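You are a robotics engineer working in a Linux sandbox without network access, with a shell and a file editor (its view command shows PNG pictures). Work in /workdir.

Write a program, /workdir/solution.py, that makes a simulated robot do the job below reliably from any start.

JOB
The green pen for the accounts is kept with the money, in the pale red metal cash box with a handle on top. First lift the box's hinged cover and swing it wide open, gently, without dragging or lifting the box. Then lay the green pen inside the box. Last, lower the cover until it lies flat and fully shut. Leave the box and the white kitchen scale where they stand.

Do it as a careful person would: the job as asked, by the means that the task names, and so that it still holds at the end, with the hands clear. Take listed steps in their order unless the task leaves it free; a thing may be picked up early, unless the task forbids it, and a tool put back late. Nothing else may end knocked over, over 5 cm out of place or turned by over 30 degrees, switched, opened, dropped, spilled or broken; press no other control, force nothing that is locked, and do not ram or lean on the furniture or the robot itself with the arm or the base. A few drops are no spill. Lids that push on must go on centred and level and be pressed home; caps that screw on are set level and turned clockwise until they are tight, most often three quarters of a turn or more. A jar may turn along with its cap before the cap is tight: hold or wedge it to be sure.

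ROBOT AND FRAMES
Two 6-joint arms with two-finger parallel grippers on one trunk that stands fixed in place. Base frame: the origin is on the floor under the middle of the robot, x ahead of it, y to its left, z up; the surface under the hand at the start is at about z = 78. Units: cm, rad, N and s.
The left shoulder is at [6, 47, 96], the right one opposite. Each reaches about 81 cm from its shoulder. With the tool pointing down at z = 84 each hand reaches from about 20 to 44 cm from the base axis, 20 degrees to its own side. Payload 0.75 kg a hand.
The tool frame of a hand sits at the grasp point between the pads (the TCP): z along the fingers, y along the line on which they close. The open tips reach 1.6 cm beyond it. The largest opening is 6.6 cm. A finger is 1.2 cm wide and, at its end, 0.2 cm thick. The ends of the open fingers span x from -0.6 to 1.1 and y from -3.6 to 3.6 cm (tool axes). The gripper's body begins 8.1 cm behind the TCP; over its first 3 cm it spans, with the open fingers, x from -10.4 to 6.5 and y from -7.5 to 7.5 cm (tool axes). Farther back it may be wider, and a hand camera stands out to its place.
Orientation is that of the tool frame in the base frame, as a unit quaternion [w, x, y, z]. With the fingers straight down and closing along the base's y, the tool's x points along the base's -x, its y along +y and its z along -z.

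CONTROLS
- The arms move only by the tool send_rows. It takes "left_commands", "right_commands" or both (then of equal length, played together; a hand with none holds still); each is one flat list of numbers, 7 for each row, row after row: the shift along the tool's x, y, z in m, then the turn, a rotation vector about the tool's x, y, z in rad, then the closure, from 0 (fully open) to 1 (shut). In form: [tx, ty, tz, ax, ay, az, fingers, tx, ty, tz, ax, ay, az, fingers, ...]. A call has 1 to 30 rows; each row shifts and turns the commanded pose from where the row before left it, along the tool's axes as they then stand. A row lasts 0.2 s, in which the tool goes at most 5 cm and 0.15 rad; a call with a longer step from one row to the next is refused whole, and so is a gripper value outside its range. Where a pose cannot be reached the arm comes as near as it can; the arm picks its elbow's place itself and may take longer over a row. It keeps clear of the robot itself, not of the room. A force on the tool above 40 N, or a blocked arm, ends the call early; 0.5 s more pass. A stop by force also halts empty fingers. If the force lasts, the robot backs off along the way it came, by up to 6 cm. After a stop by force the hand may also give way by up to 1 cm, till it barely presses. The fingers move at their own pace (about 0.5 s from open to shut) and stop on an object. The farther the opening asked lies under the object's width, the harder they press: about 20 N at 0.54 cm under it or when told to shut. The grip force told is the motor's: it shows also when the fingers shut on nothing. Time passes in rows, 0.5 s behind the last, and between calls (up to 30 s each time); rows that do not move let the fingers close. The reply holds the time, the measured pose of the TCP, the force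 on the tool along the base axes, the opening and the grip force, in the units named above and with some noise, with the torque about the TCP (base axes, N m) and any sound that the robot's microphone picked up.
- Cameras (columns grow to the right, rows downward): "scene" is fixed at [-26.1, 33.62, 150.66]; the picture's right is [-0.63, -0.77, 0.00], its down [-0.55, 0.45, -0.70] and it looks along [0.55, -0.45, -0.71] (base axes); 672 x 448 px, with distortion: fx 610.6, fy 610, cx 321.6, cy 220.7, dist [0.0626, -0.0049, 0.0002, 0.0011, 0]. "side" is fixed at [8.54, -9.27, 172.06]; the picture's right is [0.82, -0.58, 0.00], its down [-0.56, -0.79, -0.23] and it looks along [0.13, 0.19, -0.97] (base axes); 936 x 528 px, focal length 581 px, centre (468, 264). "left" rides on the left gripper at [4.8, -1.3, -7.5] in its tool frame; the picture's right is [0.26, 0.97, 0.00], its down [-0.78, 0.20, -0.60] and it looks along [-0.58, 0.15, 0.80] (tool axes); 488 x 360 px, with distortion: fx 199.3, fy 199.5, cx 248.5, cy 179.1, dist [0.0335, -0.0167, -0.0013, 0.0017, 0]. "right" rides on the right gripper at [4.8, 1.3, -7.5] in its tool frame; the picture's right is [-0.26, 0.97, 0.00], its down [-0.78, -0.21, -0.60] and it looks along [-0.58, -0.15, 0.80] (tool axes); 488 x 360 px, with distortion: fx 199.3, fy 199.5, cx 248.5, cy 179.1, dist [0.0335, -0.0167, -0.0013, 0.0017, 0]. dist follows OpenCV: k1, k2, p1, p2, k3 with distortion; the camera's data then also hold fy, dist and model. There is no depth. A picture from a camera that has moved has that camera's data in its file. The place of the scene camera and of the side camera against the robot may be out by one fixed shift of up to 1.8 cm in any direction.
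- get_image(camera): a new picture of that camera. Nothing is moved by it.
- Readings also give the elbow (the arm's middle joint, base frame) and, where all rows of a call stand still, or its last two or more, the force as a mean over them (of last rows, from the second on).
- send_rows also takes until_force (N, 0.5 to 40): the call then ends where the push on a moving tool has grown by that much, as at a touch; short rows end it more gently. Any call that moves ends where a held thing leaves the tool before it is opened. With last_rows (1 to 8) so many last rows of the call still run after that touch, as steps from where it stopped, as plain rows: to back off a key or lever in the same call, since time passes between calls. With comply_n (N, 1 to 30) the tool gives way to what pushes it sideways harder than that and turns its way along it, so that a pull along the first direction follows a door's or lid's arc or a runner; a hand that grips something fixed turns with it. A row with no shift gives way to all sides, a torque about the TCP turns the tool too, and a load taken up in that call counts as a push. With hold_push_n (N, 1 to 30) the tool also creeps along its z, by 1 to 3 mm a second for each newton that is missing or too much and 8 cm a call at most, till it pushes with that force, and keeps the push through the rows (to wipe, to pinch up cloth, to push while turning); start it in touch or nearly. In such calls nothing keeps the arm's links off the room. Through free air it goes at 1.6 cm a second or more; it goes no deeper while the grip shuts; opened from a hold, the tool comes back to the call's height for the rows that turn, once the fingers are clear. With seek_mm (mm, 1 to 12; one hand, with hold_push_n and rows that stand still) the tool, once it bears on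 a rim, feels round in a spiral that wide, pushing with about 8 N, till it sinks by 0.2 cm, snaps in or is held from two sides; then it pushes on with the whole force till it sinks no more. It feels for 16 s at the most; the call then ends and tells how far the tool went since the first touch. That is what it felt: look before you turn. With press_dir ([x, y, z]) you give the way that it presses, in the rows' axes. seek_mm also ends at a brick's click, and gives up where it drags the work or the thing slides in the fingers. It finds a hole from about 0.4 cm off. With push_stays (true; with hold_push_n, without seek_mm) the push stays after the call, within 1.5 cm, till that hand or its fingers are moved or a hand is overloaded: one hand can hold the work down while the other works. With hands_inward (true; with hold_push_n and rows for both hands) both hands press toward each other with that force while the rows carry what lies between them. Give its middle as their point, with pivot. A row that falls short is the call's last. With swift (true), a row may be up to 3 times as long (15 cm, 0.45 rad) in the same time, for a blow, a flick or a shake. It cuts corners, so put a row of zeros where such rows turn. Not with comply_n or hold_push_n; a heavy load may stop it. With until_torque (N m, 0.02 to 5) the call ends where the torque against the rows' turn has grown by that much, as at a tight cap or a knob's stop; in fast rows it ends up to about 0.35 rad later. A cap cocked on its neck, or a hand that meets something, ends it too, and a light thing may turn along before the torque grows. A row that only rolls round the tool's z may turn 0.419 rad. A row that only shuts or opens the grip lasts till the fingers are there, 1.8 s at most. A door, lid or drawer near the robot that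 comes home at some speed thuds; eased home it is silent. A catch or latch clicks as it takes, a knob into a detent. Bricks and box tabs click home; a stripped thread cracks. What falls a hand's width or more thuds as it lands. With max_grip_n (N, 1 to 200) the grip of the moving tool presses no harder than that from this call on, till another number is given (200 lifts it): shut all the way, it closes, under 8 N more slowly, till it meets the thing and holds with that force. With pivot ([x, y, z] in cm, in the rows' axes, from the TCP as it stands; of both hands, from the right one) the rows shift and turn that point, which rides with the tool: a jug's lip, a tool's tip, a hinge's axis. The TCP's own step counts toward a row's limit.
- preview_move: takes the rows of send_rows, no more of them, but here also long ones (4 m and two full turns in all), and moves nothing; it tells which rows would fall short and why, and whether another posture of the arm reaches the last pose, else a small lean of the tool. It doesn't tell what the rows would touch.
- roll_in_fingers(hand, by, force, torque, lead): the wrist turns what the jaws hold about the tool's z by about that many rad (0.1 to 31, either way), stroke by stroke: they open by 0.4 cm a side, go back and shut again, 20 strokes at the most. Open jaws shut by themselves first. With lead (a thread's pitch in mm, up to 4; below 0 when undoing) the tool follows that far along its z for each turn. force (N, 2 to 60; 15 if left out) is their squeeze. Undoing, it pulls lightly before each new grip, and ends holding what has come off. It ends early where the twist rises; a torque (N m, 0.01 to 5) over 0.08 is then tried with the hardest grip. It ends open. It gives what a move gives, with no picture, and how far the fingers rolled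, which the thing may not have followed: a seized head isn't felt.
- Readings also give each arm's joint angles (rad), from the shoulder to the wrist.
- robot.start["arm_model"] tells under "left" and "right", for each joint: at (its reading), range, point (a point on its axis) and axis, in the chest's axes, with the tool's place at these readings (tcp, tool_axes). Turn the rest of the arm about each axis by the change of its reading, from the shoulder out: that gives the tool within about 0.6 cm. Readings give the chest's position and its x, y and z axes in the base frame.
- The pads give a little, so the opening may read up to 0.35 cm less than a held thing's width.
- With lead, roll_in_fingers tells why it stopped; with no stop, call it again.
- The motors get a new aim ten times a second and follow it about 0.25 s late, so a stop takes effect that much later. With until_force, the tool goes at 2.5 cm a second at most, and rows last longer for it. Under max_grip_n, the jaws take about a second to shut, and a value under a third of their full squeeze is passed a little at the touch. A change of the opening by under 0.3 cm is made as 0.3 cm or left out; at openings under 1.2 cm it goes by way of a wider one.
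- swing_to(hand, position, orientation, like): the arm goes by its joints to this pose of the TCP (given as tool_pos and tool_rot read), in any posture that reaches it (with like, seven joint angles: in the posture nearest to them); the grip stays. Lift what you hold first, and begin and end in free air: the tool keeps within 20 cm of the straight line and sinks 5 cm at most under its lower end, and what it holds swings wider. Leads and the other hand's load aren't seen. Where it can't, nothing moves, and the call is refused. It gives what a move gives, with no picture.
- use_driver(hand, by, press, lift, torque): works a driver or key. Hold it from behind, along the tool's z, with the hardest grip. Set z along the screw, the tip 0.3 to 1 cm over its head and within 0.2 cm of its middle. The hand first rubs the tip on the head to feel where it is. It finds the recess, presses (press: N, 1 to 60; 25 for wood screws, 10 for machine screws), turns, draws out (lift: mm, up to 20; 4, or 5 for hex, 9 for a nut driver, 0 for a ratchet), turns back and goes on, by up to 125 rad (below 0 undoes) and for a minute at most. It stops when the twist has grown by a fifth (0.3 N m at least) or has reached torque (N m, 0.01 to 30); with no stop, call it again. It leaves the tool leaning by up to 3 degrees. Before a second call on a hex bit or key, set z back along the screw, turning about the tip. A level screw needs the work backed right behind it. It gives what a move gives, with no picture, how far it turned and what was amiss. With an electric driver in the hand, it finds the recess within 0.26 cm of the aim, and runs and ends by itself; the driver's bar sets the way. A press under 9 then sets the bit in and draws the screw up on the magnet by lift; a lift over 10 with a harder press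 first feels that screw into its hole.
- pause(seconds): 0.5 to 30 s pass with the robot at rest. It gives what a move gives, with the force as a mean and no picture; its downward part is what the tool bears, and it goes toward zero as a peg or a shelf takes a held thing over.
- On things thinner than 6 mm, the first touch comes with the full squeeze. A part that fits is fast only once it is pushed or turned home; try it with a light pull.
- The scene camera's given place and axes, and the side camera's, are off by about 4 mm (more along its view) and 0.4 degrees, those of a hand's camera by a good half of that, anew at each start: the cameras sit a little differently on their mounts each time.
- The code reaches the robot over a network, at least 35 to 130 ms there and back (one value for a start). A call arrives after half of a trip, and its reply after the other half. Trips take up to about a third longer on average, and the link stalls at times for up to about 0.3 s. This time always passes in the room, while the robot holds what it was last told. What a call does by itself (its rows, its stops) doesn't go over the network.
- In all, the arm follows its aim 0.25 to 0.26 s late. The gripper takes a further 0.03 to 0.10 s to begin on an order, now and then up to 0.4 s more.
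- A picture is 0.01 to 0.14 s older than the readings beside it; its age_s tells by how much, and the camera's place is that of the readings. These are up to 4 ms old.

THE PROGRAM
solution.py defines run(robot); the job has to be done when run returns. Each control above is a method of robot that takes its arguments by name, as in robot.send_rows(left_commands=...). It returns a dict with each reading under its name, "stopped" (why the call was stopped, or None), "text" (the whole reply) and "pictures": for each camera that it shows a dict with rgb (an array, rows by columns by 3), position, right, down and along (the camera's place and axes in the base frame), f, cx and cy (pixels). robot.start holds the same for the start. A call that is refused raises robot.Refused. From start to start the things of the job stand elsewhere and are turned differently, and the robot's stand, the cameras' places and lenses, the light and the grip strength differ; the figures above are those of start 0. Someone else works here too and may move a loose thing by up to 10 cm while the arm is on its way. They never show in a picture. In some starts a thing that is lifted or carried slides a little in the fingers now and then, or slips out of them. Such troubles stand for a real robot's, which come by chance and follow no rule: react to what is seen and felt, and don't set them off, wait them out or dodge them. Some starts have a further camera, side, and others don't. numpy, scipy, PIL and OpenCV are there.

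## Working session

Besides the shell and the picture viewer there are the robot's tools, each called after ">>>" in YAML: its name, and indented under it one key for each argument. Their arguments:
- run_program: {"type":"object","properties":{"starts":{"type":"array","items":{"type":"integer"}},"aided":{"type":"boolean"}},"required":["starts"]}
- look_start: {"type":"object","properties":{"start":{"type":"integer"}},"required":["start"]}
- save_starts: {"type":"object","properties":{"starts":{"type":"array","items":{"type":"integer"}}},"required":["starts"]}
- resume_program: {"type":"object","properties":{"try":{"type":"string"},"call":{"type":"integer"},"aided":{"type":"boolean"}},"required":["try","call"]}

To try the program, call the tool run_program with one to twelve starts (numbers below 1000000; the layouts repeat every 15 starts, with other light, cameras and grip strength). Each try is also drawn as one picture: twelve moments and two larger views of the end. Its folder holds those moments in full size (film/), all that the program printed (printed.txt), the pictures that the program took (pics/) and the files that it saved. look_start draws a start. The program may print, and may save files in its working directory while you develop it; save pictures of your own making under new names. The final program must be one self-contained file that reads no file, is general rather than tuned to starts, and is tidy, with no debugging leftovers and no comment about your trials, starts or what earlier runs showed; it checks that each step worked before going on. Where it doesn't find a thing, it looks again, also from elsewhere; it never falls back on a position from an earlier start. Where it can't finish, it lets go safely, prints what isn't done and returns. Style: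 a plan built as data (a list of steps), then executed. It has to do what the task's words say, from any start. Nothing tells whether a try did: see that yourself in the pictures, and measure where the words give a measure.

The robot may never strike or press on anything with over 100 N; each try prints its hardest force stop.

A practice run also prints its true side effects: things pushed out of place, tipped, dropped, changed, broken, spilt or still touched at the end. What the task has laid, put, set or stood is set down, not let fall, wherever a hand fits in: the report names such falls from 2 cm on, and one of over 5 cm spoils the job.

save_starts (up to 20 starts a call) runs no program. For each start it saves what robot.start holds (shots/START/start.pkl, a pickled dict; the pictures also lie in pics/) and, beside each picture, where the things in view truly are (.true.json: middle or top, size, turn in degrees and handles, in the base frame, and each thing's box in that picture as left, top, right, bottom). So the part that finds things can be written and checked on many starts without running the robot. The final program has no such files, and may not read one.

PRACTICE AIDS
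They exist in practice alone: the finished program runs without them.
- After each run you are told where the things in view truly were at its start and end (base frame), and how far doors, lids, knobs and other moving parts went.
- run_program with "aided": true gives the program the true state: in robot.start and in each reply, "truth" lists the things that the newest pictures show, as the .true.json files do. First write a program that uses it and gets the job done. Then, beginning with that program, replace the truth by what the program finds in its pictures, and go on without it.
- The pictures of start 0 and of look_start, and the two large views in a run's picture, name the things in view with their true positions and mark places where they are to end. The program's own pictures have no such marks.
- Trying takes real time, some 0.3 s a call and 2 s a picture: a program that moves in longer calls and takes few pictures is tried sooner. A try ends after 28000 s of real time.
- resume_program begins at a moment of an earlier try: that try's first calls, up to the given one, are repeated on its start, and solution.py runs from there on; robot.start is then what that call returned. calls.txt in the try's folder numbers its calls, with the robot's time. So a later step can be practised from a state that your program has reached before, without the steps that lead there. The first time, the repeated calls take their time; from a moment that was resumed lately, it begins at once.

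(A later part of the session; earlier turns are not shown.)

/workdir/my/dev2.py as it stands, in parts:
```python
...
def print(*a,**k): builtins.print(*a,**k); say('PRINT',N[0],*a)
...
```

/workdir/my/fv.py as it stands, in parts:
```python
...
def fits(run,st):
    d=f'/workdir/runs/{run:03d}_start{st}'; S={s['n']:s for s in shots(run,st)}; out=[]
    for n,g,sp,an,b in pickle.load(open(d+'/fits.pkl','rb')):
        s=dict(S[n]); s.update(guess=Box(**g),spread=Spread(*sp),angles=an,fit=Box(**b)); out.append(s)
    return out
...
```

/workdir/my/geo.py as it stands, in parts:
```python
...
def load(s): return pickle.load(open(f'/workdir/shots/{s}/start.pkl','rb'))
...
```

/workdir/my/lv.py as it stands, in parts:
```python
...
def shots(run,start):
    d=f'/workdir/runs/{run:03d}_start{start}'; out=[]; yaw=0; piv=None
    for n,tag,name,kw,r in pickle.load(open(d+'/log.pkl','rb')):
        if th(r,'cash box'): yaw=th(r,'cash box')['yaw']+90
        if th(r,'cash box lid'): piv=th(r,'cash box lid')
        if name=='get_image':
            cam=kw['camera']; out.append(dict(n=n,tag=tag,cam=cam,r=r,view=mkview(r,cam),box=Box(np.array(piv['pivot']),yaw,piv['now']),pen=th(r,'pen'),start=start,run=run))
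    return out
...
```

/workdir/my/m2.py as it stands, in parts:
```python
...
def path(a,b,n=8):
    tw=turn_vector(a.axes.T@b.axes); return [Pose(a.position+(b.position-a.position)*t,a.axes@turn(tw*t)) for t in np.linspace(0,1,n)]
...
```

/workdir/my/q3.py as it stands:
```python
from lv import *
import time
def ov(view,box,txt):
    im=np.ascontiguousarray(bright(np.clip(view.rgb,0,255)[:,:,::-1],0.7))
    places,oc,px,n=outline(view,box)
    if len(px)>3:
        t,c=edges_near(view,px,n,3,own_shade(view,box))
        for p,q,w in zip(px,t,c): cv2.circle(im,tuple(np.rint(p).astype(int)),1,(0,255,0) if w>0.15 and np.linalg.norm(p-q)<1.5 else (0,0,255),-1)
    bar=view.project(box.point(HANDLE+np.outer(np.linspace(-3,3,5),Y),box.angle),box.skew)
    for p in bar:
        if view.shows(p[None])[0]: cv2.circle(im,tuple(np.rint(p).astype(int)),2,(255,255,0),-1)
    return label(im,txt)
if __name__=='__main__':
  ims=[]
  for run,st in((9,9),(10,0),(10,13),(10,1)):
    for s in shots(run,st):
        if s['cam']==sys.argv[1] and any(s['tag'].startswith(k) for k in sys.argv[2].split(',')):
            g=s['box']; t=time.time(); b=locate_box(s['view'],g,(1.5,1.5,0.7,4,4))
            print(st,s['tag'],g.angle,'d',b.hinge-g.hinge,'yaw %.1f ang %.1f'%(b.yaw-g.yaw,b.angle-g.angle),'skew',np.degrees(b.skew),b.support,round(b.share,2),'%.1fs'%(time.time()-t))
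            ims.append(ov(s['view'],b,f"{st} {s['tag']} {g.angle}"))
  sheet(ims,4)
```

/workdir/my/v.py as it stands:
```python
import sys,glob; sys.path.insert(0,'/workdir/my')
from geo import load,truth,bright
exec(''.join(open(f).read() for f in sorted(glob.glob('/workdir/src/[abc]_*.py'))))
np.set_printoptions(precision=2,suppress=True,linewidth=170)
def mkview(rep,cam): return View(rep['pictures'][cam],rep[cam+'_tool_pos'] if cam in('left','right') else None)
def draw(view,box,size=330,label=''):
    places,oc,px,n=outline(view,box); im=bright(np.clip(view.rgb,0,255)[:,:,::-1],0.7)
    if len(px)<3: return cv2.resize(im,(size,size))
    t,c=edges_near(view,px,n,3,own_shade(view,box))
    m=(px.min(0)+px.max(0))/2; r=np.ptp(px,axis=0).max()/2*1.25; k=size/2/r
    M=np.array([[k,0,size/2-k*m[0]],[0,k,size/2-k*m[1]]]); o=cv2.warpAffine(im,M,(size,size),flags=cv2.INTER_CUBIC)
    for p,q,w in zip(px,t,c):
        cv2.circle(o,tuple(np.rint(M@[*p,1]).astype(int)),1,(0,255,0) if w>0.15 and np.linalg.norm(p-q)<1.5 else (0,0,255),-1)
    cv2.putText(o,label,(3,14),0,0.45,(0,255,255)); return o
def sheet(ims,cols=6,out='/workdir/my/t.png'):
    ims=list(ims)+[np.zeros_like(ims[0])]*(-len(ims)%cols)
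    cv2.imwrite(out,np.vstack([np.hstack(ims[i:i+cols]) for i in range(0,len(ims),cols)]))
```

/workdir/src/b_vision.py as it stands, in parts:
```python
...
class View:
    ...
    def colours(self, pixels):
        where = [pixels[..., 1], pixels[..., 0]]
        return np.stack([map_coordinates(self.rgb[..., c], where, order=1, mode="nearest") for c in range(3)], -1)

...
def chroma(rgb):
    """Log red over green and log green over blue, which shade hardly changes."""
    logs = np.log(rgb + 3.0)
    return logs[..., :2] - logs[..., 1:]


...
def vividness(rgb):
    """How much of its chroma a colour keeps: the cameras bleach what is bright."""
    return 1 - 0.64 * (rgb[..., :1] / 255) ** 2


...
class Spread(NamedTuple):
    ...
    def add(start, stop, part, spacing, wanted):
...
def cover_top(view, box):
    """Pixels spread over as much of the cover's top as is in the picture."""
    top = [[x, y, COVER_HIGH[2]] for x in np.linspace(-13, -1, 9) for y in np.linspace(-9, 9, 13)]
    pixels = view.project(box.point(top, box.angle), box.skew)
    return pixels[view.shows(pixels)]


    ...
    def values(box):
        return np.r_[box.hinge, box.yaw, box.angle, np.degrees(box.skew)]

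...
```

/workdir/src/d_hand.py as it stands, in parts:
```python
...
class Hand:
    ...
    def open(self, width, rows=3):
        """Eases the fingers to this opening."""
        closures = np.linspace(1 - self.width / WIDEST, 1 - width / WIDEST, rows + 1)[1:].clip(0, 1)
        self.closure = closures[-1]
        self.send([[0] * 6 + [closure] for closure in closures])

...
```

```bash
cd /workdir && cat src/f_job.py
```

```text
# ---------------------------------------------------------------- the job

SHUT, HALF_OPEN, STEEP, WIDE_ENOUGH, WIDE_OPEN = 4.0, 45.0, 72.0, 86.0, 92.0
ANY_ANGLE = (0, 15, 30, 45, 60, 75, 90)
BAR_WIDTHS, PEN_WIDTHS = (0.35, 1.1), (0.6, 1.5)
LOOSE = Spread(level=2.5, height=1.5, yaw=0.5, angle=3.0, skew=5.0)
FIRM = Spread(level=0.6, height=0.5, yaw=0.7, angle=3.0, skew=1.5)
SWINGING = Spread(level=0.5, height=0.4, yaw=0.7, angle=10.0, skew=1.0)
WATCHED = Spread(level=0.5, height=0.2, yaw=1.5, angle=8.0, skew=0.4)
FIXED_CAMERAS = ("scene", "side")


def require(condition, complaint):
    if not condition:
        raise Trouble(complaint)


class Job:
    """What is known so far, and the steps.

    A hand lies off its readings by an amount that changes with its posture, so the box is kept
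    as each sees it: `box` by the left hand, `fork_box` by the right hand held level and
    `pen_box` by the right hand held upright. `angle` tells how far the cover is open.
    """

    def __init__(self, robot):
        readings = dict(robot.start)
        self.robot = robot
        self.left, self.right = Hand(robot, "left", readings), Hand(robot, "right", readings)
        self.box = self.fork_box = self.pen_box = self.held_box = None
        self.fork_angle = self.levelled_at = self.pen = self.picked_at = None
        self.angle = 0.0
        self.pen_laid = self.pen_inside = self.shut = False

    @property
    def on_handle(self):
        return self.held_box is not None

    @property
    def forked(self):
        return self.fork_angle is not None

    @property
    def has_pen(self):
        return self.right.closure == 1 and PEN_WIDTHS[0] < self.right.width < PEN_WIDTHS[1]

    # ---- looking

    def fixed_views(self):
        for name in FIXED_CAMERAS:
            if name in self.robot.start["pictures"]:
                yield View(self.robot.get_image(camera=name)["pictures"][name])

    def find_box(self):
        views = [View(picture) for name, picture in self.robot.start["pictures"].items() if name in FIXED_CAMERAS]
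        self.rest_hands()
        box = best_fit(search_table(view, [0]) for view in [*views, *self.fixed_views()])
        for y in (8.0, -8.0):
            if not box.trusted:
                self.left.move(watching_pose(Box(np.array([42.0, y, TABLE_Z + HINGE_HEIGHT]))))
                box = search_table(self.left.view(), ANY_ANGLE)
        require(box.trusted, "no cash box is to be seen")
        self.box = replace(box, skew=np.zeros(3))

    def expected(self, earlier):
        """How the right hand should see the box now, given how it saw it earlier, if at all."""
        return replace(earlier or replace(self.box, skew=np.zeros(3)), yaw=self.box.yaw, angle=self.angle)

    def look(self, hand, guess, spread):
        """The box as this hand's camera places it. After a poor fit the hand looks from farther off."""
        for _ in range(3):
            box = locate_box(hand.view(), guess, spread)
            if box.trusted:
                return box
            hand.move(hand.aim.shifted(np.array([-1.5, -1.0, 1.0])))
            spread = LOOSE
        raise Trouble(f"the {hand.name} camera does not make out the box")

    def box_in(self, view):
        """The box where it was, its cover as expected or else at any angle; failing that, anywhere on the table."""
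        fits = []
        for angle in (self.angle, *ANY_ANGLE):
            box = locate_box(view, replace(self.box, angle=angle), LOOSE._replace(angle=8.0) if fits else LOOSE)
            fits.append(box if box.angle > 15 or has_plain_top(view, box) else replace(box, share=0.0))
            if fits[0].trusted and fits[0].share > 0.8:
                break
        return best_fit(fits) if best_fit(fits).trusted else search_table(view, ANY_ANGLE)

    def watch_box(self):
        """Takes the left hand to where it sees the whole box. A steep cover's angle is not well seen from there."""
        if self.on_handle:
            return
        for _ in range(3):
            self.left.move(watching_pose(self.box), width=WIDEST, pace=3.5)
            box = self.box_in(self.left.view())
            if not box.trusted:
                break
            shift, self.box = np.linalg.norm(box.hinge - self.box.hinge), box
            if min(self.angle, box.angle) < STEEP:
                self.angle = box.angle
            if shift < 4:
                return
            self.fork_box, self.pen_box = self.fork_box if self.forked else None, None
        self.box = self.box if self.forked else None
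        raise Trouble("the box is not where it was seen")

    # ---- the left hand and the handle

    def take_handle(self):
        if self.on_handle:
            return
        left, closed = self.left, self.angle < SHUT
        box = replace(self.box, angle=0.0 if closed else self.angle)
        for short_by in (9.0, 5.2):
            left.reach(handle_pose(box, box.angle, short_by), width=WIDEST, tolerance=0.5)
            box = self.look(left, box, FIRM._replace(angle=0.2) if closed else FIRM)
        left.follow(handle_pose(box, box.angle, 2.5), width=HANDLE_OPENING)
        goal = handle_pose(box, box.angle)
        left.settle(goal, 0.25)
        left.grip(6)
        self.held_box = replace(box, hinge=box.hinge + left.pose.position - goal.position)
        self.check_handle()

    def check_handle(self):
        if not BAR_WIDTHS[0] < self.left.width < BAR_WIDTHS[1]:
            self.release_handle()
            raise Trouble("the left hand does not hold the handle")

    def swing_handle(self, goal):
        """Small steps along the arc, each making up for the miss of the last, do not drag the light box."""
        left = self.left
        wanted = handle_angle(self.held_box, left.pose)
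        way = np.sign(goal - wanted)
        for _ in range(30):
            self.angle = handle_angle(self.held_box, left.pose)
            if way * (goal - self.angle) < 1.5:
                return
            wanted += np.clip(goal - wanted, -2, 2)
            left.follow(Pose(handle_pose(self.held_box, wanted).position, left.pose.axes), pace=0.3)
            self.check_handle()
        raise Trouble("the cover does not follow the handle")

    def lift_cover(self):
        self.swing_handle(HANDOVER)
        self.left.relax()

    def shut_cover(self):
        """The last stretch goes at a creep, till the hand hardly sinks and the box pushes back."""
        left = self.left
        self.swing_handle(6.0)
        step = 0.3 * unit(self.held_box.point(HANDLE, -1) - self.held_box.point(HANDLE, 1))
        forces = [left.upward_force]
        for _ in range(20):
            height = left.pose.position[2]
            left.move(left.aim.shifted(step), pace=0.07)
            forces.append(left.upward_force)
            resting = height - left.pose.position[2] < 0.13 and forces[-1] > np.median(forces) + 3.5
            if resting or handle_angle(self.held_box, left.pose) < -9:
                break
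        self.angle = 0.0

    def release_handle(self):
        """The hand rises nearly straight at first, so that no finger hooks the bar."""
        if not self.on_handle:
            return
        left, box, self.held_box = self.left, self.held_box, None
        clear = handle_pose(box, handle_angle(box, left.pose), 6.0)
        left.open(3.0)
        left.settle(left.pose.backed(1.1).shifted(1.1 * Z), 0.7, 4)
        left.follow(clear, pace=2.0)

    def check_shut(self):
        self.watch_box()
        require(self.angle < SHUT, "the cover is not fully shut")
        self.shut = True

    # ---- the right hand as a fork

    def fork_cover(self):
        if self.forked:
            return
        right, box = self.right, self.expected(self.fork_box)
        opening = FORK_OPENING if self.angle < HALF_OPEN else WIDEST
        if not right.level:
            self.levelled_at = levelling_pose(box)
            right.swing(self.levelled_at, LEVEL_POSTURE)
        for distance, spread in ((14, LOOSE), (6, FIRM)):
            right.reach(fork_pose(box, box.angle).backed(distance), width=opening, tolerance=0.5)
            box = self.look(right, box, spread)
        require(abs(box.angle - self.angle) < 10, "the cover does not stand as it should")
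        self.fork_box, self.fork_angle, self.angle = box, box.angle, box.angle
        right.follow(fork_pose(box, box.angle).backed(3), fork_pose(box, box.angle))
        right.settle(fork_pose(box, box.angle), 0.4)

    def steer_fork(self, goal):
        """On the way up the finger slides outward along the cover, so that its friction cannot push the box."""
        rising = goal > self.fork_angle
        for angle in np.linspace(self.fork_angle, goal, int(abs(goal - self.fork_angle) / 9) + 2)[1:]:
            opening = np.interp(angle, (35, 60, 80), (FORK_OPENING if rising else 2.5, FORK_OPENING, 5.4))
            inward = np.interp(angle, (36, 60), (1.8, 0)) if rising else 0.0
            self.right.follow(fork_pose(self.fork_box, angle, inward), width=opening)
            self.angle += angle - self.fork_angle
            self.fork_angle = angle

    def check_fork(self):
        if self.forked and not self.on_handle and self.angle < max(12, self.fork_angle - 30):
            self.draw_fork_out()
            raise Trouble("the cover is not on the fork")

    def hand_cover_over(self):
        if self.on_handle:
            self.steer_fork(self.fork_box.angle + 11)
            self.angle = self.fork_box.angle
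            self.release_handle()
            self.watch_box()
            self.check_fork()

    def sight_cover(self, hand, earlier, spread):
        """Finds the forked cover's angle anew."""
        guess = replace(earlier, angle=self.angle)
        box = locate_box(hand.view(), guess, spread, self.angle + np.arange(-12, 13, 4))
        require(box.trusted, f"the {hand.name} camera has lost sight of the cover")
        self.angle = box.angle
        return box

    def swing_cover_up(self):
        """The fork's own camera tells how far the cover has come; the steps shrink toward the cabinet."""
        if self.angle < 60:
            self.steer_fork(self.fork_angle + 60 - self.angle)
        box = self.sight_cover(self.right, self.fork_box, SWINGING)
        for _ in range(6):
            before = self.angle
            if before > WIDE_OPEN - 1 or self.fork_angle > 108:
                break
            self.steer_fork(self.fork_angle + np.clip(0.7 * (WIDE_OPEN - before), 1.2, 22))
            box = self.sight_cover(self.right, self.fork_box, SWINGING)
            if WIDE_OPEN - 3 < self.angle < before + 0.4:
                break
        self.fork_box, self.fork_angle = box, self.angle

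    def swing_cover_down(self):
        """The left camera tells how far the cover has come."""
        self.steer_fork(min(self.fork_angle, HALF_OPEN))
        for _ in range(6):
            self.box = self.sight_cover(self.left, self.box, WATCHED)
            self.check_fork()
            if self.angle < HANDOVER + 4:
                self.right.relax()
                return
            self.steer_fork(max(self.fork_angle + 0.8 * (HANDOVER - self.angle), HANDOVER - 6))
        raise Trouble("the cover does not come down with the fork")

    def draw_fork_out(self):
        if not self.forked:
            return
        require(self.on_handle or not 15 < self.angle < STEEP, "the cover would fall")
        pose, self.fork_angle = fork_pose(self.fork_box, self.fork_angle), None
        self.right.open(WIDEST if self.angle > STEEP else FORK_OPENING)
        self.right.follow(self.right.pose.backed(4))
        self.right.move(pose.backed(12).shifted(2 * Z))

    def check_open(self):
        self.fork_box = self.look(self.right, self.expected(self.fork_box), LOOSE)
        self.angle = self.fork_box.angle
        require(self.angle > WIDE_ENOUGH, "the cover is not wide open")

    # ---- the right hand and the pen

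    def pens_in(self, view):
        """The pens that lie on the table, in the box or on the scale."""
        box = self.pen_box
        skew = box.skew if view.on_hand else np.zeros(3)
        pens = find_pens(view, skew, box.table)
        if pens and (pens[0].on_white or box.holds(pens[0].middle)):
            pens = find_pens(view, skew, box.table + (BOX_FLOOR_HEIGHT if box.holds(pens[0].middle) else SCALE_HEIGHT))
        return [pen for pen in pens if 16 < pen.centre[0] < box.hinge[0] + 5 and -55 < box.local(pen.centre)[1] < 15]

    def look_into_box(self):
        """A pen that only fell in is to be taken up and laid properly, if the hand has room for that."""
        if self.has_pen:
            return
        right, box = self.right, self.expected(self.pen_box)
        if right.miss(peering_pose(box)) > 15:
            right.move(peering_pose(box).shifted(np.array([-5.0, -6.0, 2.0])), pace=3.5)
        for _ in range(1 if self.pen_box else 2):
            right.reach(peering_pose(box), width=WIDEST, tolerance=0.6)
            box = self.look(right, replace(box, angle=self.angle), LOOSE._replace(angle=1.5))
        self.pen_box = box
        self.pen = pen = next((pen for pen in self.pens_in(right.view()) if box.holds(pen.middle)), None)
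        self.pen_inside = pen is not None and (self.pen_laid or picking_room(box, pen, picking_pose(box, pen)) < 0)
        if box.angle < WIDE_ENOUGH - 5:
            self.angle = box.angle
            require(self.pen_inside, "the cover has not stayed open")

    def find_pen(self):
        def views():
            for pose in scouting_poses(self.pen_box):
                self.right.move(pose, pace=3.5)
                yield self.right.view()
            yield from self.fixed_views()

        for view in views():
            pens = [pen for pen in self.pens_in(view) if abs(pen.tipward) > 0.1]
            if pens:
                self.pen = pens[0]
                return
        raise Trouble("the green pen is not to be seen")

    def close_in_on_pen(self):
        """Comes down look by look, and starts afresh from above whenever the pen is not where it was."""
        right, distance = self.right, 11
        for _ in range(16):
            right.reach(picking_pose(self.pen_box, self.pen).backed(distance), width=3.6, tolerance=0.7)
            pens = [pen for pen in self.pens_in(right.view()) if np.linalg.norm(pen.centre - self.pen.centre) < 15]
            require(pens, "the pen is not where it was seen")
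            shift = np.linalg.norm(pens[0].middle - self.pen.middle)
            self.pen = pens[0].facing(self.pen.way)
            if shift > 2.5 and distance < 11:
                right.move(right.aim.shifted(6 * Z))
            if shift < 0.4 and distance < 11 and abs(self.pen.length - BARREL_LENGTH) < 1.3:
                return
            distance = 11 if shift > 2.5 else 5
        raise Trouble("the pen does not lie still")

    def grip_pen(self):
        """The pen is thin, so the hand feels for the ground; twice, as the fingers reach farther when nearly shut."""
        right = self.right
        goal = picking_pose(self.pen_box, self.pen)
        right.settle(goal.backed(2.4), 0.25, 2)
        right.follow(goal.shifted(0.9 * Z), width=PEN_OPENING)
        touch = right.upward_force + 5
        right.feel_down(0.25, 12, touch)
        right.move(right.aim.shifted(0.7 * Z))
        right.open(1.5)
        right.feel_down(0.15, 10, touch - 2)
        right.move(right.aim.shifted(0.15 * Z))
        self.picked_at, self.pen_laid = right.pose, False
        right.grip(12)
        require(self.has_pen, "the fingers missed the pen")

    def pick_up_pen(self):
        if self.has_pen or self.pen_inside:
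            return
        if self.pen is None:
            self.find_pen()
        self.close_in_on_pen()
        self.grip_pen()
        lifted = self.picked_at.shifted(2.8 * Z)
        self.right.settle(lifted, 0.9, 3)
        if not self.pen_box.holds(lifted.position):
            self.right.follow(drawn_inward(self.pen_box, lifted), pace=1.5)

    def raise_right(self):
        """Straight up to where the fingers and the pen pass over the box's rim."""
        right = self.right
        height = laying_pose(self.pen_box, PEN_OVER_BOX).position[2]
        if right.pose.position[2] < height - 1:
            goal = Pose(right.pose.position * (1, 1, 0) + height * Z, right.aim.axes)
            if self.pen_box.local(goal.position)[0] > PEN_OVER_BOX[0]:
                right.follow(goal.shifted(-4 * Z), pace=1.5)
                goal = goal.shifted(-2 * X)
            right.settle(goal, 0.8)

    def lay_pen(self):
        if self.pen_inside:
            return
        right, box = self.right, self.pen_box
        if not box.holds(right.pose.position) or right.miss(laying_pose(box)) > 7:
            self.raise_right()
            right.follow(laying_pose(box, PEN_OVER_BOX), pace=2.0)
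            right.settle(laying_pose(box, PEN_OVER_BOX), 0.6)
            right.settle(laying_pose(box).shifted(5.5 * Z), 0.4, 3)
        for above, tolerance in ((2.0, 0.5), (0.0, 0.3)):
            require(self.has_pen, "the pen has slipped from the fingers")
            right.settle(laying_pose(box).shifted(above * Z), tolerance, 3)
        self.pen_laid = True
        right.open(2.2)
        self.raise_right()
        self.look_into_box()
        require(self.pen_inside, "the pen is not in the box")

    # ---- getting clear

    def rest_left(self):
        left = self.left
        if self.on_handle or left.miss(LEFT_REST) < 3:
            return
        if self.box and self.box.local(left.pose.position)[0] > -18 and left.pose.position[2] < 100:
            left.move(watching_pose(self.box), width=WIDEST)
        left.move(left.aim.shifted(min(0, 22 - left.aim.position[0]) * X), LEFT_REST, pace=3.5)

    def rest_right(self):
        right = self.right
        if self.forked or self.has_pen or right.miss(RIGHT_REST) < 3:
            return
        if right.level:
            right.move(self.levelled_at)
            right.swing(RIGHT_REST, UPRIGHT_POSTURE)
            return
        if right.closure == 1:
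            right.open(2.2)
        if self.pen_box:
            self.raise_right()
        x, y, z = right.aim.position
        right.move(Pose(np.array([min(x, 24), y - 4, max(z, 98)]), right.aim.axes), RIGHT_REST, pace=3.5, width=WIDEST)

    def rest_hands(self):
        self.rest_right()
        self.rest_left()

    def put_pen_back(self):
        if self.has_pen:
            self.raise_right()
            above = self.picked_at.shifted((self.right.pose.position[2] - self.picked_at.position[2]) * Z)
            self.right.follow(above, self.picked_at.shifted(0.4 * Z))
            self.right.open(2.2)

    def put_cover_down(self):
        if self.on_handle:
            self.draw_fork_out()
            self.shut_cover()
        elif self.forked and self.angle < STEEP:
            self.steer_fork(14)
            self.angle = 0.0


# ---------------------------------------------------------------- the plan

@dataclass
class Step:
    goal: str
    needed: Callable[[Job], bool]
    actions: list


PLAN = [
    Step("find the cash box",
         lambda job: job.box is None,
         [Job.find_box]),
    Step("see how its cover stands",
         lambda job: not job.shut and not job.has_pen,
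         [Job.rest_right, Job.watch_box, Job.check_fork]),
    Step("lift the cover by its handle",
         lambda job: not job.pen_inside and job.angle < HALF_OPEN and not job.forked,
         [Job.take_handle, Job.lift_cover]),
    Step("swing the cover wide open",
         lambda job: not job.pen_inside and (job.angle < WIDE_ENOUGH or job.forked),
         [Job.fork_cover, Job.hand_cover_over, Job.swing_cover_up, Job.draw_fork_out, Job.check_open]),
    Step("lay the green pen in the box",
         lambda job: not job.pen_inside,
         [Job.rest_hands, Job.look_into_box, Job.pick_up_pen, Job.lay_pen]),
    Step("lower the cover",
         lambda job: job.angle > HANDOVER + 8,
         [Job.rest_right, Job.watch_box, Job.fork_cover, Job.swing_cover_down]),
    Step("shut the cover",
         lambda job: not job.shut,
         [Job.take_handle, Job.draw_fork_out, Job.shut_cover, Job.release_handle, Job.check_shut]),
    Step("take the hands clear",
         lambda job: True,
         [Job.rest_hands]),
]
LETTING_GO = [Job.put_pen_back, Job.put_cover_down, Job.release_handle, Job.draw_fork_out, Job.rest_hands]
ATTEMPTS = 8


def run(robot):
    """After any trouble the plan is gone through again, from what is then seen and held."""
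    job = Job(robot)
    for _ in range(ATTEMPTS):
        try:
            for number, step in enumerate(PLAN):
                if step.needed(job):
                    for action in step.actions:
                        action(job)
            print("Done: the green pen is in the box and the cover is shut.")
            return
        except (Trouble, robot.Refused) as trouble:
            print(f"Trouble in the step '{step.goal}': {trouble}")
    for action in LETTING_GO:
        with suppress(Trouble, robot.Refused):
            action(job)
    print("Not done: " + "; ".join(step.goal for step in PLAN[number:]) + ".")
```

```bash
cd /workdir/my && cat fv.py && cat dev2.py && cat mk.sh && cat q10.py && cat r9.py && ls ../runs | tail -30
```

```text
from q3 import *
def fits(run,st):
    d=f'/workdir/runs/{run:03d}_start{st}'; S={s['n']:s for s in shots(run,st)}; out=[]
    for n,g,sp,an,b in pickle.load(open(d+'/fits.pkl','rb')):
        s=dict(S[n]); s.update(guess=Box(**g),spread=Spread(*sp),angles=an,fit=Box(**b)); out.append(s)
    return out
if __name__=='__main__':
    ims=[]
    for a in sys.argv[1:]:
        run,st,ns=a.split(':'); ns=[int(n) for n in ns.split(',')]; F={s['n']:s for s in shots(int(run),int(st))}; F.update({s['n']:s for s in fits(int(run),int(st))})
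        for n in ns:
            s=F[n]
            if 'fit' in s: ims.append(ov(s['view'],s['fit'],f"{st}:{n} fit {s['fit'].angle:.0f} true {s['box'].angle}"))
            else: ims.append(label(np.ascontiguousarray(bright(np.clip(s['view'].rgb,0,255)[:,:,::-1],0.7)),f"{st}:{n} {s['tag']}"))
    sheet(ims,min(4,len(ims)))


import pickle, builtins, functools
np.set_printoptions(precision=2,suppress=True,linewidth=200)
LOG=[]; FITS=[]; TRUE={}; TAG=['']; N=[0]
OUT=open('out.txt','w')
def say(*a,**k): builtins.print(*a,**k,file=OUT,flush=True)
def print(*a,**k): builtins.print(*a,**k); say('PRINT',N[0],*a)
def tr():
    l=TRUE.get('cash box lid'); b=TRUE.get('cash box'); p=TRUE.get('pen')
    return f"lid {l and l['now']} box {l and l['pivot'][:2]} {b and round(b['yaw']+90)} pen {p and (p['centre'],p['yaw'],p.get('tilt'))}"
class Spy:
    def __init__(s,robot): s.r=robot; s.start=robot.start; s.Refused=robot.Refused; s.readings=dict(robot.start); s.note(robot.start)
    def note(s,rep):
        for t in rep.get('truth',[]):
            if 'centre' in t: TRUE[t['name']]=t
    def __getattr__(s,name):
        f=getattr(s.r,name)
        def g(**kw):
            rep=f(**kw); N[0]+=1; s.readings.update(rep); s.note(rep)
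            LOG.append((N[0],TAG[0],name,{k:v for k,v in kw.items() if 'commands' not in k},dict(s.readings) if name=='get_image' else {k:v for k,v in rep.items() if k!='pictures'}))
            odd=[l for l in rep['text'].split('\n') if 'heard' in l or 'short' in l or 'stopped' in l or 'near' in l]
            if odd: say('!!',N[0],TAG[0],odd)
            return rep
        return g
_locate=locate_box
def locate_box(view,guess,spread,angles=()):
    b=_locate(view,guess,spread,angles); FITS.append((N[0],replace(guess),spread,angles,replace(b))); l=TRUE.get('cash box lid')
    d=b.hinge-l['pivot'] if l else b.hinge
    say(f"   {N[0]} fit d{d} yaw {b.yaw:.1f} ang {b.angle:.1f} ({l and l['now']}) skew{np.degrees(b.skew).round(1)} {b.support} {b.share:.2f}",'' if b.trusted else 'BAD')
    return b
_pens=Job.pens_in
def pens_in(self,view):
    ps=_pens(self,view); p=TRUE.get('pen')
    say(f"   {N[0]} pens",[(q.middle,round(np.degrees(np.arctan2(q.way[1],q.way[0]))),round(float(q.length),1),round(float(q.tipward),2)) for q in ps[:2]],p and (p['centre'],p['yaw']))
    return ps
Job.pens_in=pens_in
def wrap(f):
    def g(job,*a,**k):
        old=TAG[0]; TAG[0]=f.__name__; n=N[0]
        try: return f(job,*a,**k)
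        finally:
            if N[0]>n: say(f"{N[0]} {f.__name__} t={job.left.readings['time']:.0f} w {job.left.width} {job.right.width} fork {job.fork_angle and round(job.fork_angle)} |",tr())
            TAG[0]=old
    return g
for st in PLAN: st.actions=[wrap(a) for a in st.actions]
LETTING_GO=[wrap(a) for a in LETTING_GO]
for name in('find_pen','close_in_on_pen','grip_pen','raise_right'): setattr(Job,name,wrap(getattr(Job,name)))
_run=run
def run(robot):
    try: _run(Spy(robot))
    finally: pickle.dump(LOG,open('log.pkl','wb')); pickle.dump([(n,vars(g),tuple(s),a,vars(b)) for n,g,s,a,b in FITS],open('fits.pkl','wb'))
#!/bin/bash
cd /workdir; if [ "$1" = final ]; then cat src/*.py > solution.py; else cat src/*.py my/dev2.py > solution.py; fi; python3 -m py_compile solution.py && rm -rf __pycache__
from lv import *
import time
for st in range(60):
    r=load(st); P=np.array(truth(st)['cash box lid']['pivot']); o=f'{st}'
    for cam in('scene','side'):
        if cam in r['pictures']:
            t=time.time(); b=search_table(mkview(r,cam),[0]); d=b.hinge-P
            bad=np.linalg.norm(d[:2])>2.5 or abs(b.yaw)>1.5 or not b.trusted
            if bad: print(st,cam,d,'yaw %.1f ang %.1f'%(b.yaw,b.angle),b.support,round(b.share,2),b.trusted,'%.1fs'%(time.time()-t))
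from fv import *
import os,glob,time,types
exec(''.join(open(f).read() for f in sorted(glob.glob('/workdir/src/[def]_*.py'))))
for d in sorted(glob.glob('/workdir/runs/0[12][028]_start*')):
    if not os.path.exists(d+'/fits.pkl'): continue
    run,st=int(d.split('/')[-1][:3]),int(d.split('start')[1]); o=f"{run}:{st}"
    for s in fits(run,st):
        if s['cam']=='left' and s['spread'].angle>20:
            t=s['box'].angle; o+=f" | {t:.0f}:"
            for exp in ([s['guess'].angle]+([31 if t<10 else 0] if t<50 and s['n']<50 else [])):
                b=Job.box_in(types.SimpleNamespace(box=s['guess'],angle=exp),s['view'])
                o+=f" {b.angle-t:+.1f}({b.share:.2f})"+('!!!' if abs(b.angle-t)>6 or not b.trusted else '')
    print(o,flush=True)
013_start68
014_start68
015_start68
016_start68
017_start68
018_start62
018_start63
018_start66
018_start71
018_start83
018_start88
019_start63
019_start71
019_start83
019_start88
020_start61
020_start64
020_start67
020_start69
020_start70
020_start72
020_start74
021_start61
021_start67
021_start72
021_start75
021_start76
021_start78
021_start80
021_start81
```

```bash
cd /workdir/my && cat q3.py lv.py; cat ../runs/021_start81/out.txt | head -40; ls ../shots/0 ../shots/0/pics; du -sh ../runs ../shots; df -h /workdir | tail -1
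```

```text
from lv import *
import time
def ov(view,box,txt):
    im=np.ascontiguousarray(bright(np.clip(view.rgb,0,255)[:,:,::-1],0.7))
    places,oc,px,n=outline(view,box)
    if len(px)>3:
        t,c=edges_near(view,px,n,3,own_shade(view,box))
        for p,q,w in zip(px,t,c): cv2.circle(im,tuple(np.rint(p).astype(int)),1,(0,255,0) if w>0.15 and np.linalg.norm(p-q)<1.5 else (0,0,255),-1)
    bar=view.project(box.point(HANDLE+np.outer(np.linspace(-3,3,5),Y),box.angle),box.skew)
    for p in bar:
        if view.shows(p[None])[0]: cv2.circle(im,tuple(np.rint(p).astype(int)),2,(255,255,0),-1)
    return label(im,txt)
if __name__=='__main__':
  ims=[]
  for run,st in((9,9),(10,0),(10,13),(10,1)):
    for s in shots(run,st):
        if s['cam']==sys.argv[1] and any(s['tag'].startswith(k) for k in sys.argv[2].split(',')):
            g=s['box']; t=time.time(); b=locate_box(s['view'],g,(1.5,1.5,0.7,4,4))
            print(st,s['tag'],g.angle,'d',b.hinge-g.hinge,'yaw %.1f ang %.1f'%(b.yaw-g.yaw,b.angle-g.angle),'skew',np.degrees(b.skew),b.support,round(b.share,2),'%.1fs'%(time.time()-t))
            ims.append(ov(s['view'],b,f"{st} {s['tag']} {g.angle}"))
  sheet(ims,4)
from v import *
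import pickle
def th(r,n):
    for t in r.get('truth',[]):
        if t['name']==n and 'centre' in t: return t
    return {}
def shots(run,start):
    d=f'/workdir/runs/{run:03d}_start{start}'; out=[]; yaw=0; piv=None
    for n,tag,name,kw,r in pickle.load(open(d+'/log.pkl','rb')):
        if th(r,'cash box'): yaw=th(r,'cash box')['yaw']+90
        if th(r,'cash box lid'): piv=th(r,'cash box lid')
        if name=='get_image':
            cam=kw['camera']; out.append(dict(n=n,tag=tag,cam=cam,r=r,view=mkview(r,cam),box=Box(np.array(piv['pivot']),yaw,piv['now']),pen=th(r,'pen'),start=start,run=run))
    return out
def wire(view,box,col=(0,255,0),im=None):
    if im is None: im=np.ascontiguousarray(bright(np.clip(view.rgb,0,255)[:,:,::-1],0.7))
    _,_,px,_=outline(view,box)
    for p in px: cv2.circle(im,tuple(np.rint(p).astype(int)),1,col,-1)
    bar=view.project(box.point(HANDLE+np.outer(np.linspace(-3,3,7),Y),box.angle),box.skew)
    for p in bar:
        if view.shows(p[None])[0]: cv2.circle(im,tuple(np.rint(p).astype(int)),2,col,-1)
    return im
def label(im,t): cv2.putText(im,t,(3,16),0,0.5,(0,255,255)); return im
4 find_box t=7 w 6.6 6.6 fork None | lid -0.0 box [36.8, 11.0] 0 pen ([24.1, -19.1, 78.5], 67.0, 0)
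   6 fit d[ 1.03 -0.44 -0.01] yaw 0.0 ang 0.0 (-0.0) skew[ 0.  0. -0.] 0 0.00 BAD
   6 fit d[ 1.03 -0.44 -0.01] yaw 0.0 ang 0.0 (-0.0) skew[ 0.  0. -0.] 0 0.00 BAD
   6 fit d[ 1.14 -0.44  0.04] yaw 0.0 ang 15.4 (-0.0) skew[-0.   0.2  0. ] 0 0.00 BAD
   6 fit d[ 1.03 -0.44 -0.01] yaw 0.0 ang 30.0 (-0.0) skew[ 0.  0. -0.] 0 0.00 BAD
   6 fit d[ 0.63 -0.44 -0.26] yaw 0.0 ang 43.1 (-0.0) skew[-0.3 -0.6  0.2] 0 0.00 BAD
   6 fit d[ 0.61 -0.53 -0.18] yaw 0.0 ang 59.8 (-0.0) skew[ 0.  -1.   0.1] 0 0.00 BAD
   6 fit d[ 0.62 -0.44 -0.2 ] yaw 0.0 ang 75.0 (-0.0) skew[ 0.  -1.1 -0. ] 0 0.00 BAD
   6 fit d[2.1  1.19 0.55] yaw 0.1 ang 92.5 (-0.0) skew[ 1.2  2.4 -3.2] 2 0.02 BAD
6 watch_box t=13 w 6.6 6.6 fork None | lid -0.0 box [36.8, 11.0] 0 pen ([24.1, -19.1, 78.5], 67.0, 0)
PRINT 6 Trouble in the step 'see how its cover stands': the box is not where it was seen
9 find_box t=23 w 6.6 6.6 fork None | lid -0.0 box [36.8, 11.0] 0 pen ([24.1, -19.1, 78.5], 67.0, 0)
   11 fit d[ 1.03 -0.44 -0.01] yaw 0.1 ang 0.0 (-0.0) skew[-0.  0. -0.] 0 0.00 BAD
   11 fit d[ 1.03 -0.44 -0.01] yaw 0.1 ang 0.0 (-0.0) skew[-0.  0. -0.] 0 0.00 BAD
   11 fit d[ 1.12 -0.44  0.03] yaw 0.1 ang 15.3 (-0.0) skew[-0.   0.1  0. ] 0 0.00 BAD
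   11 fit d[ 1.03 -0.44 -0.01] yaw 0.1 ang 30.0 (-0.0) skew[-0. -0. -0.] 0 0.00 BAD
   11 fit d[ 0.62 -0.44 -0.27] yaw 0.0 ang 43.0 (-0.0) skew[-0.4 -0.6  0.2] 0 0.00 BAD
   11 fit d[ 0.2  -1.02  0.03] yaw 0.1 ang 60.1 (-0.0) skew[ 0.7 -0.8  0.9] 0 0.00 BAD
   11 fit d[ 2.71 -0.46  0.61] yaw 0.0 ang 74.0 (-0.0) skew[1.  4.7 0.1] 2 0.01 BAD
   11 fit d[ 5.1   0.59 -0.32] yaw 0.1 ang 88.6 (-0.0) skew[-0.5  3.4 -1.9] 10 0.07 BAD
11 watch_box t=29 w 6.6 6.6 fork None | lid -0.0 box [36.8, 11.0] 0 pen ([24.1, -19.1, 78.5], 67.0, 0)
PRINT 11 Trouble in the step 'see how its cover stands': the box is not where it was seen
14 find_box t=39 w 6.6 6.6 fork None | lid -0.0 box [36.8, 11.0] 0 pen ([24.1, -19.1, 78.5], 67.0, 0)
   16 fit d[ 1.03 -0.44 -0.01] yaw 0.1 ang 0.0 (-0.0) skew[-0.  0.  0.] 0 0.00 BAD
   16 fit d[ 1.03 -0.44 -0.01] yaw 0.1 ang 0.0 (-0.0) skew[-0.  0.  0.] 0 0.00 BAD
   16 fit d[ 1.12 -0.44  0.03] yaw 0.1 ang 15.3 (-0.0) skew[-0.   0.1  0. ] 0 0.00 BAD
   16 fit d[ 1.03 -0.44 -0.01] yaw 0.1 ang 30.0 (-0.0) skew[-0. -0.  0.] 0 0.00 BAD
   16 fit d[ 0.61 -0.43 -0.28] yaw 0.1 ang 42.9 (-0.0) skew[-0.4 -0.6  0.2] 0 0.00 BAD
   16 fit d[ 0.63 -0.46 -0.19] yaw 0.1 ang 59.9 (-0.0) skew[ 0.  -1.1  0. ] 0 0.00 BAD
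   16 fit d[ 0.62 -0.44 -0.2 ] yaw 0.1 ang 75.0 (-0.0) skew[ 0.  -1.1  0. ] 0 0.00 BAD
   16 fit d[ 1.09 -0.44  0.13] yaw 0.1 ang 90.1 (-0.0) skew[-0.8  0.5  0.1] 0 0.00 BAD
16 watch_box t=47 w 6.6 6.6 fork None | lid -0.0 box [36.8, 11.0] 0 pen ([24.1, -19.1, 78.5], 67.0, 0)
PRINT 16 Trouble in the step 'see how its cover stands': the box is not where it was seen
19 find_box t=56 w 6.6 6.6 fork None | lid -0.0 box [36.8, 11.0] 0 pen ([24.1, -19.1, 78.5], 67.0, 0)
   21 fit d[ 1.03 -0.44 -0.01] yaw 0.1 ang 0.0 (-0.0) skew[-0.  0. -0.] 0 0.00 BAD
   21 fit d[ 1.03 -0.44 -0.01] yaw 0.1 ang 0.0 (-0.0) skew[-0.  0. -0.] 0 0.00 BAD
   21 fit d[ 1.11 -0.44  0.03] yaw 0.1 ang 15.3 (-0.0) skew[-0.   0.1  0. ] 0 0.00 BAD
   21 fit d[ 1.03 -0.44 -0.01] yaw 0.1 ang 30.0 (-0.0) skew[-0. -0. -0.] 0 0.00 BAD
   21 fit d[ 0.59 -0.44 -0.28] yaw 0.1 ang 42.9 (-0.0) skew[-0.2 -0.7  0.1] 0 0.00 BAD
   21 fit d[ 0.64 -0.45 -0.19] yaw 0.1 ang 60.0 (-0.0) skew[-0.  -1.1  0. ] 0 0.00 BAD
../shots/0:
pics
start.pkl

../shots/0/pics:
000_left.json
000_left.png
000_left.true.json
000_right.json
000_right.png
000_right.true.json
000_scene.json
000_scene.png
000_scene.true.json
000_side.json
000_side.png
000_side.true.json
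2.0G	../runs
297M	../shots
/dev/vda        252G  3.8G   78G   5% /
```

```bash
cd /workdir/my && cat v.py && cat > w1.py <<'E'
from fv import *
s=[s for s in fits(21,81)][0]
raw=np.asarray(s['r']['pictures']['left']['rgb']); v=s['view']
print(raw.shape)
S=shots(21,81)
ims=[raw[:,:,::-1].copy(), np.clip(v.rgb,0,255).astype(np.uint8)[:,:,::-1].copy()]
px=cover_top(v,s['box'])
rawv=cv2.GaussianBlur(raw.astype(np.float32),(0,0),0.7)
print('gain',np.median(v.rgb.reshape(-1,3)/ (rawv.reshape(-1,3)+1e-3),axis=0))
c=v.colours(px); print('bal top',np.median(c,0),np.median(chroma(c)/vividness(c),0))
c=rawv[px[:,1].astype(int),px[:,0].astype(int)]; print('raw top',np.median(c,0),np.median(chroma(c)/vividness(c),0))
cv2.imwrite('t.png',np.hstack(ims))
E
python3 w1.py
```

```text
import sys,glob; sys.path.insert(0,'/workdir/my')
from geo import load,truth,bright
exec(''.join(open(f).read() for f in sorted(glob.glob('/workdir/src/[abc]_*.py'))))
np.set_printoptions(precision=2,suppress=True,linewidth=170)
def mkview(rep,cam): return View(rep['pictures'][cam],rep[cam+'_tool_pos'] if cam in('left','right') else None)
def draw(view,box,size=330,label=''):
    places,oc,px,n=outline(view,box); im=bright(np.clip(view.rgb,0,255)[:,:,::-1],0.7)
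    if len(px)<3: return cv2.resize(im,(size,size))
    t,c=edges_near(view,px,n,3,own_shade(view,box))
    m=(px.min(0)+px.max(0))/2; r=np.ptp(px,axis=0).max()/2*1.25; k=size/2/r
    M=np.array([[k,0,size/2-k*m[0]],[0,k,size/2-k*m[1]]]); o=cv2.warpAffine(im,M,(size,size),flags=cv2.INTER_CUBIC)
    for p,q,w in zip(px,t,c):
        cv2.circle(o,tuple(np.rint(M@[*p,1]).astype(int)),1,(0,255,0) if w>0.15 and np.linalg.norm(p-q)<1.5 else (0,0,255),-1)
    cv2.putText(o,label,(3,14),0,0.45,(0,255,255)); return o
def sheet(ims,cols=6,out='/workdir/my/t.png'):
    ims=list(ims)+[np.zeros_like(ims[0])]*(-len(ims)%cols)
    cv2.imwrite(out,np.vstack([np.hstack(ims[i:i+cols]) for i in range(0,len(ims),cols)]))
(360, 488, 3)
gain [0.96 1.   1.06]
bal top [109.8  106.38 108.36] [ 0.04 -0.02]
raw top [114.   105.95 101.9 ] [0.08 0.04]
```

View /workdir/my/t.png

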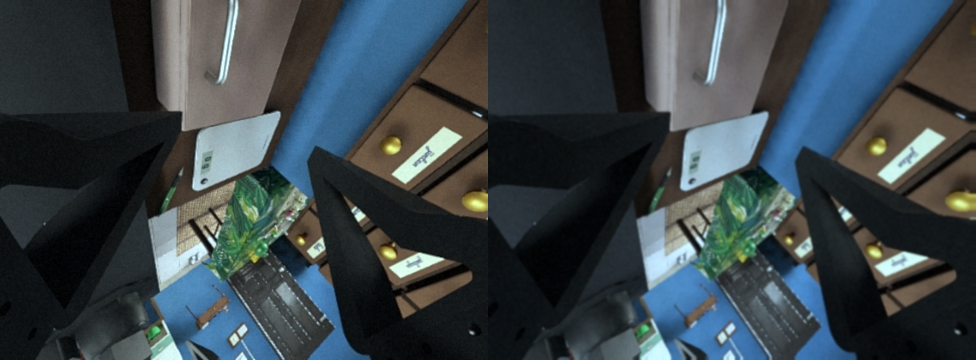

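```bash
cd /workdir/my && cat > w2.py <<'E'
from fv import *
import os,glob
# collect raw hand pictures with their fits into one compact file
out=[]
for d in sorted(glob.glob('/workdir/runs/0[012]*_start*')):
    if not os.path.exists(d+'/log.pkl'): continue
    run,st=int(d.split('/')[-1][:3]),int(d.split('start')[1])
    try:
        S={s['n']:s for s in shots(run,st)}
        if os.path.exists(d+'/fits.pkl'):
            seen=set()
            for n,g,sp,an,b in pickle.load(open(d+'/fits.pkl','rb')):
                if n in S and n not in seen:
                    seen.add(n); S[n].update(guess=g,spread=sp,angles=an,fit=b)
    except Exception as e: print(d,e); continue
    for s in S.values():
        cam=s['cam']; r=s['r']
        out.append(dict(run=run,start=st,n=s['n'],tag=s['tag'],cam=cam,pic=r['pictures'][cam],pivot=r[cam+'_tool_pos'] if cam in('left','right') else None,
            width=r.get(cam+'_gripper_width'),box=vars(s['box']),pen=s['pen'],guess=s.get('guess'),spread=s.get('spread'),angles=s.get('angles'),fit=s.get('fit')))
    print(run,st,len(S),end=' | ',flush=True)
pickle.dump(out,open('all.pkl','wb'))
print(len(out))
E
python3 w2.py; ls -la all.pkl
```

```text
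/workdir/runs/002_start14 not enough values to unpack (expected 5, got 2)
/workdir/runs/003_start14 not enough values to unpack (expected 5, got 2)
6 9 10 | 7 9 20 | 8 9 10 | 9 9 22 | 10 0 22 | 10 1 13 | 10 12 2 | 10 13 19 | 11 1 33 | 11 12 56 | 12 60 29 | 12 65 30 | 12 68 746 | 12 73 29 | 18 62 28 | 18 63 35 | 18 66 30 | 18 71 37 | 18 83 29 | 18 88 28 | 19 63 14 | 19 71 14 | 19 83 14 | 19 88 14 | 20 61 39 | 20 64 30 | 20 67 31 | 20 69 30 | 20 70 28 | 20 72 31 | 20 74 30 | 21 61 31 | 21 67 29 | 21 72 36 | 21 75 31 | 21 76 32 | 21 78 34 | 21 80 29 | 21 81 24 | 1749
-rw-r--r-- 1 agent agent 1148388834 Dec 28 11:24 all.pkl
```

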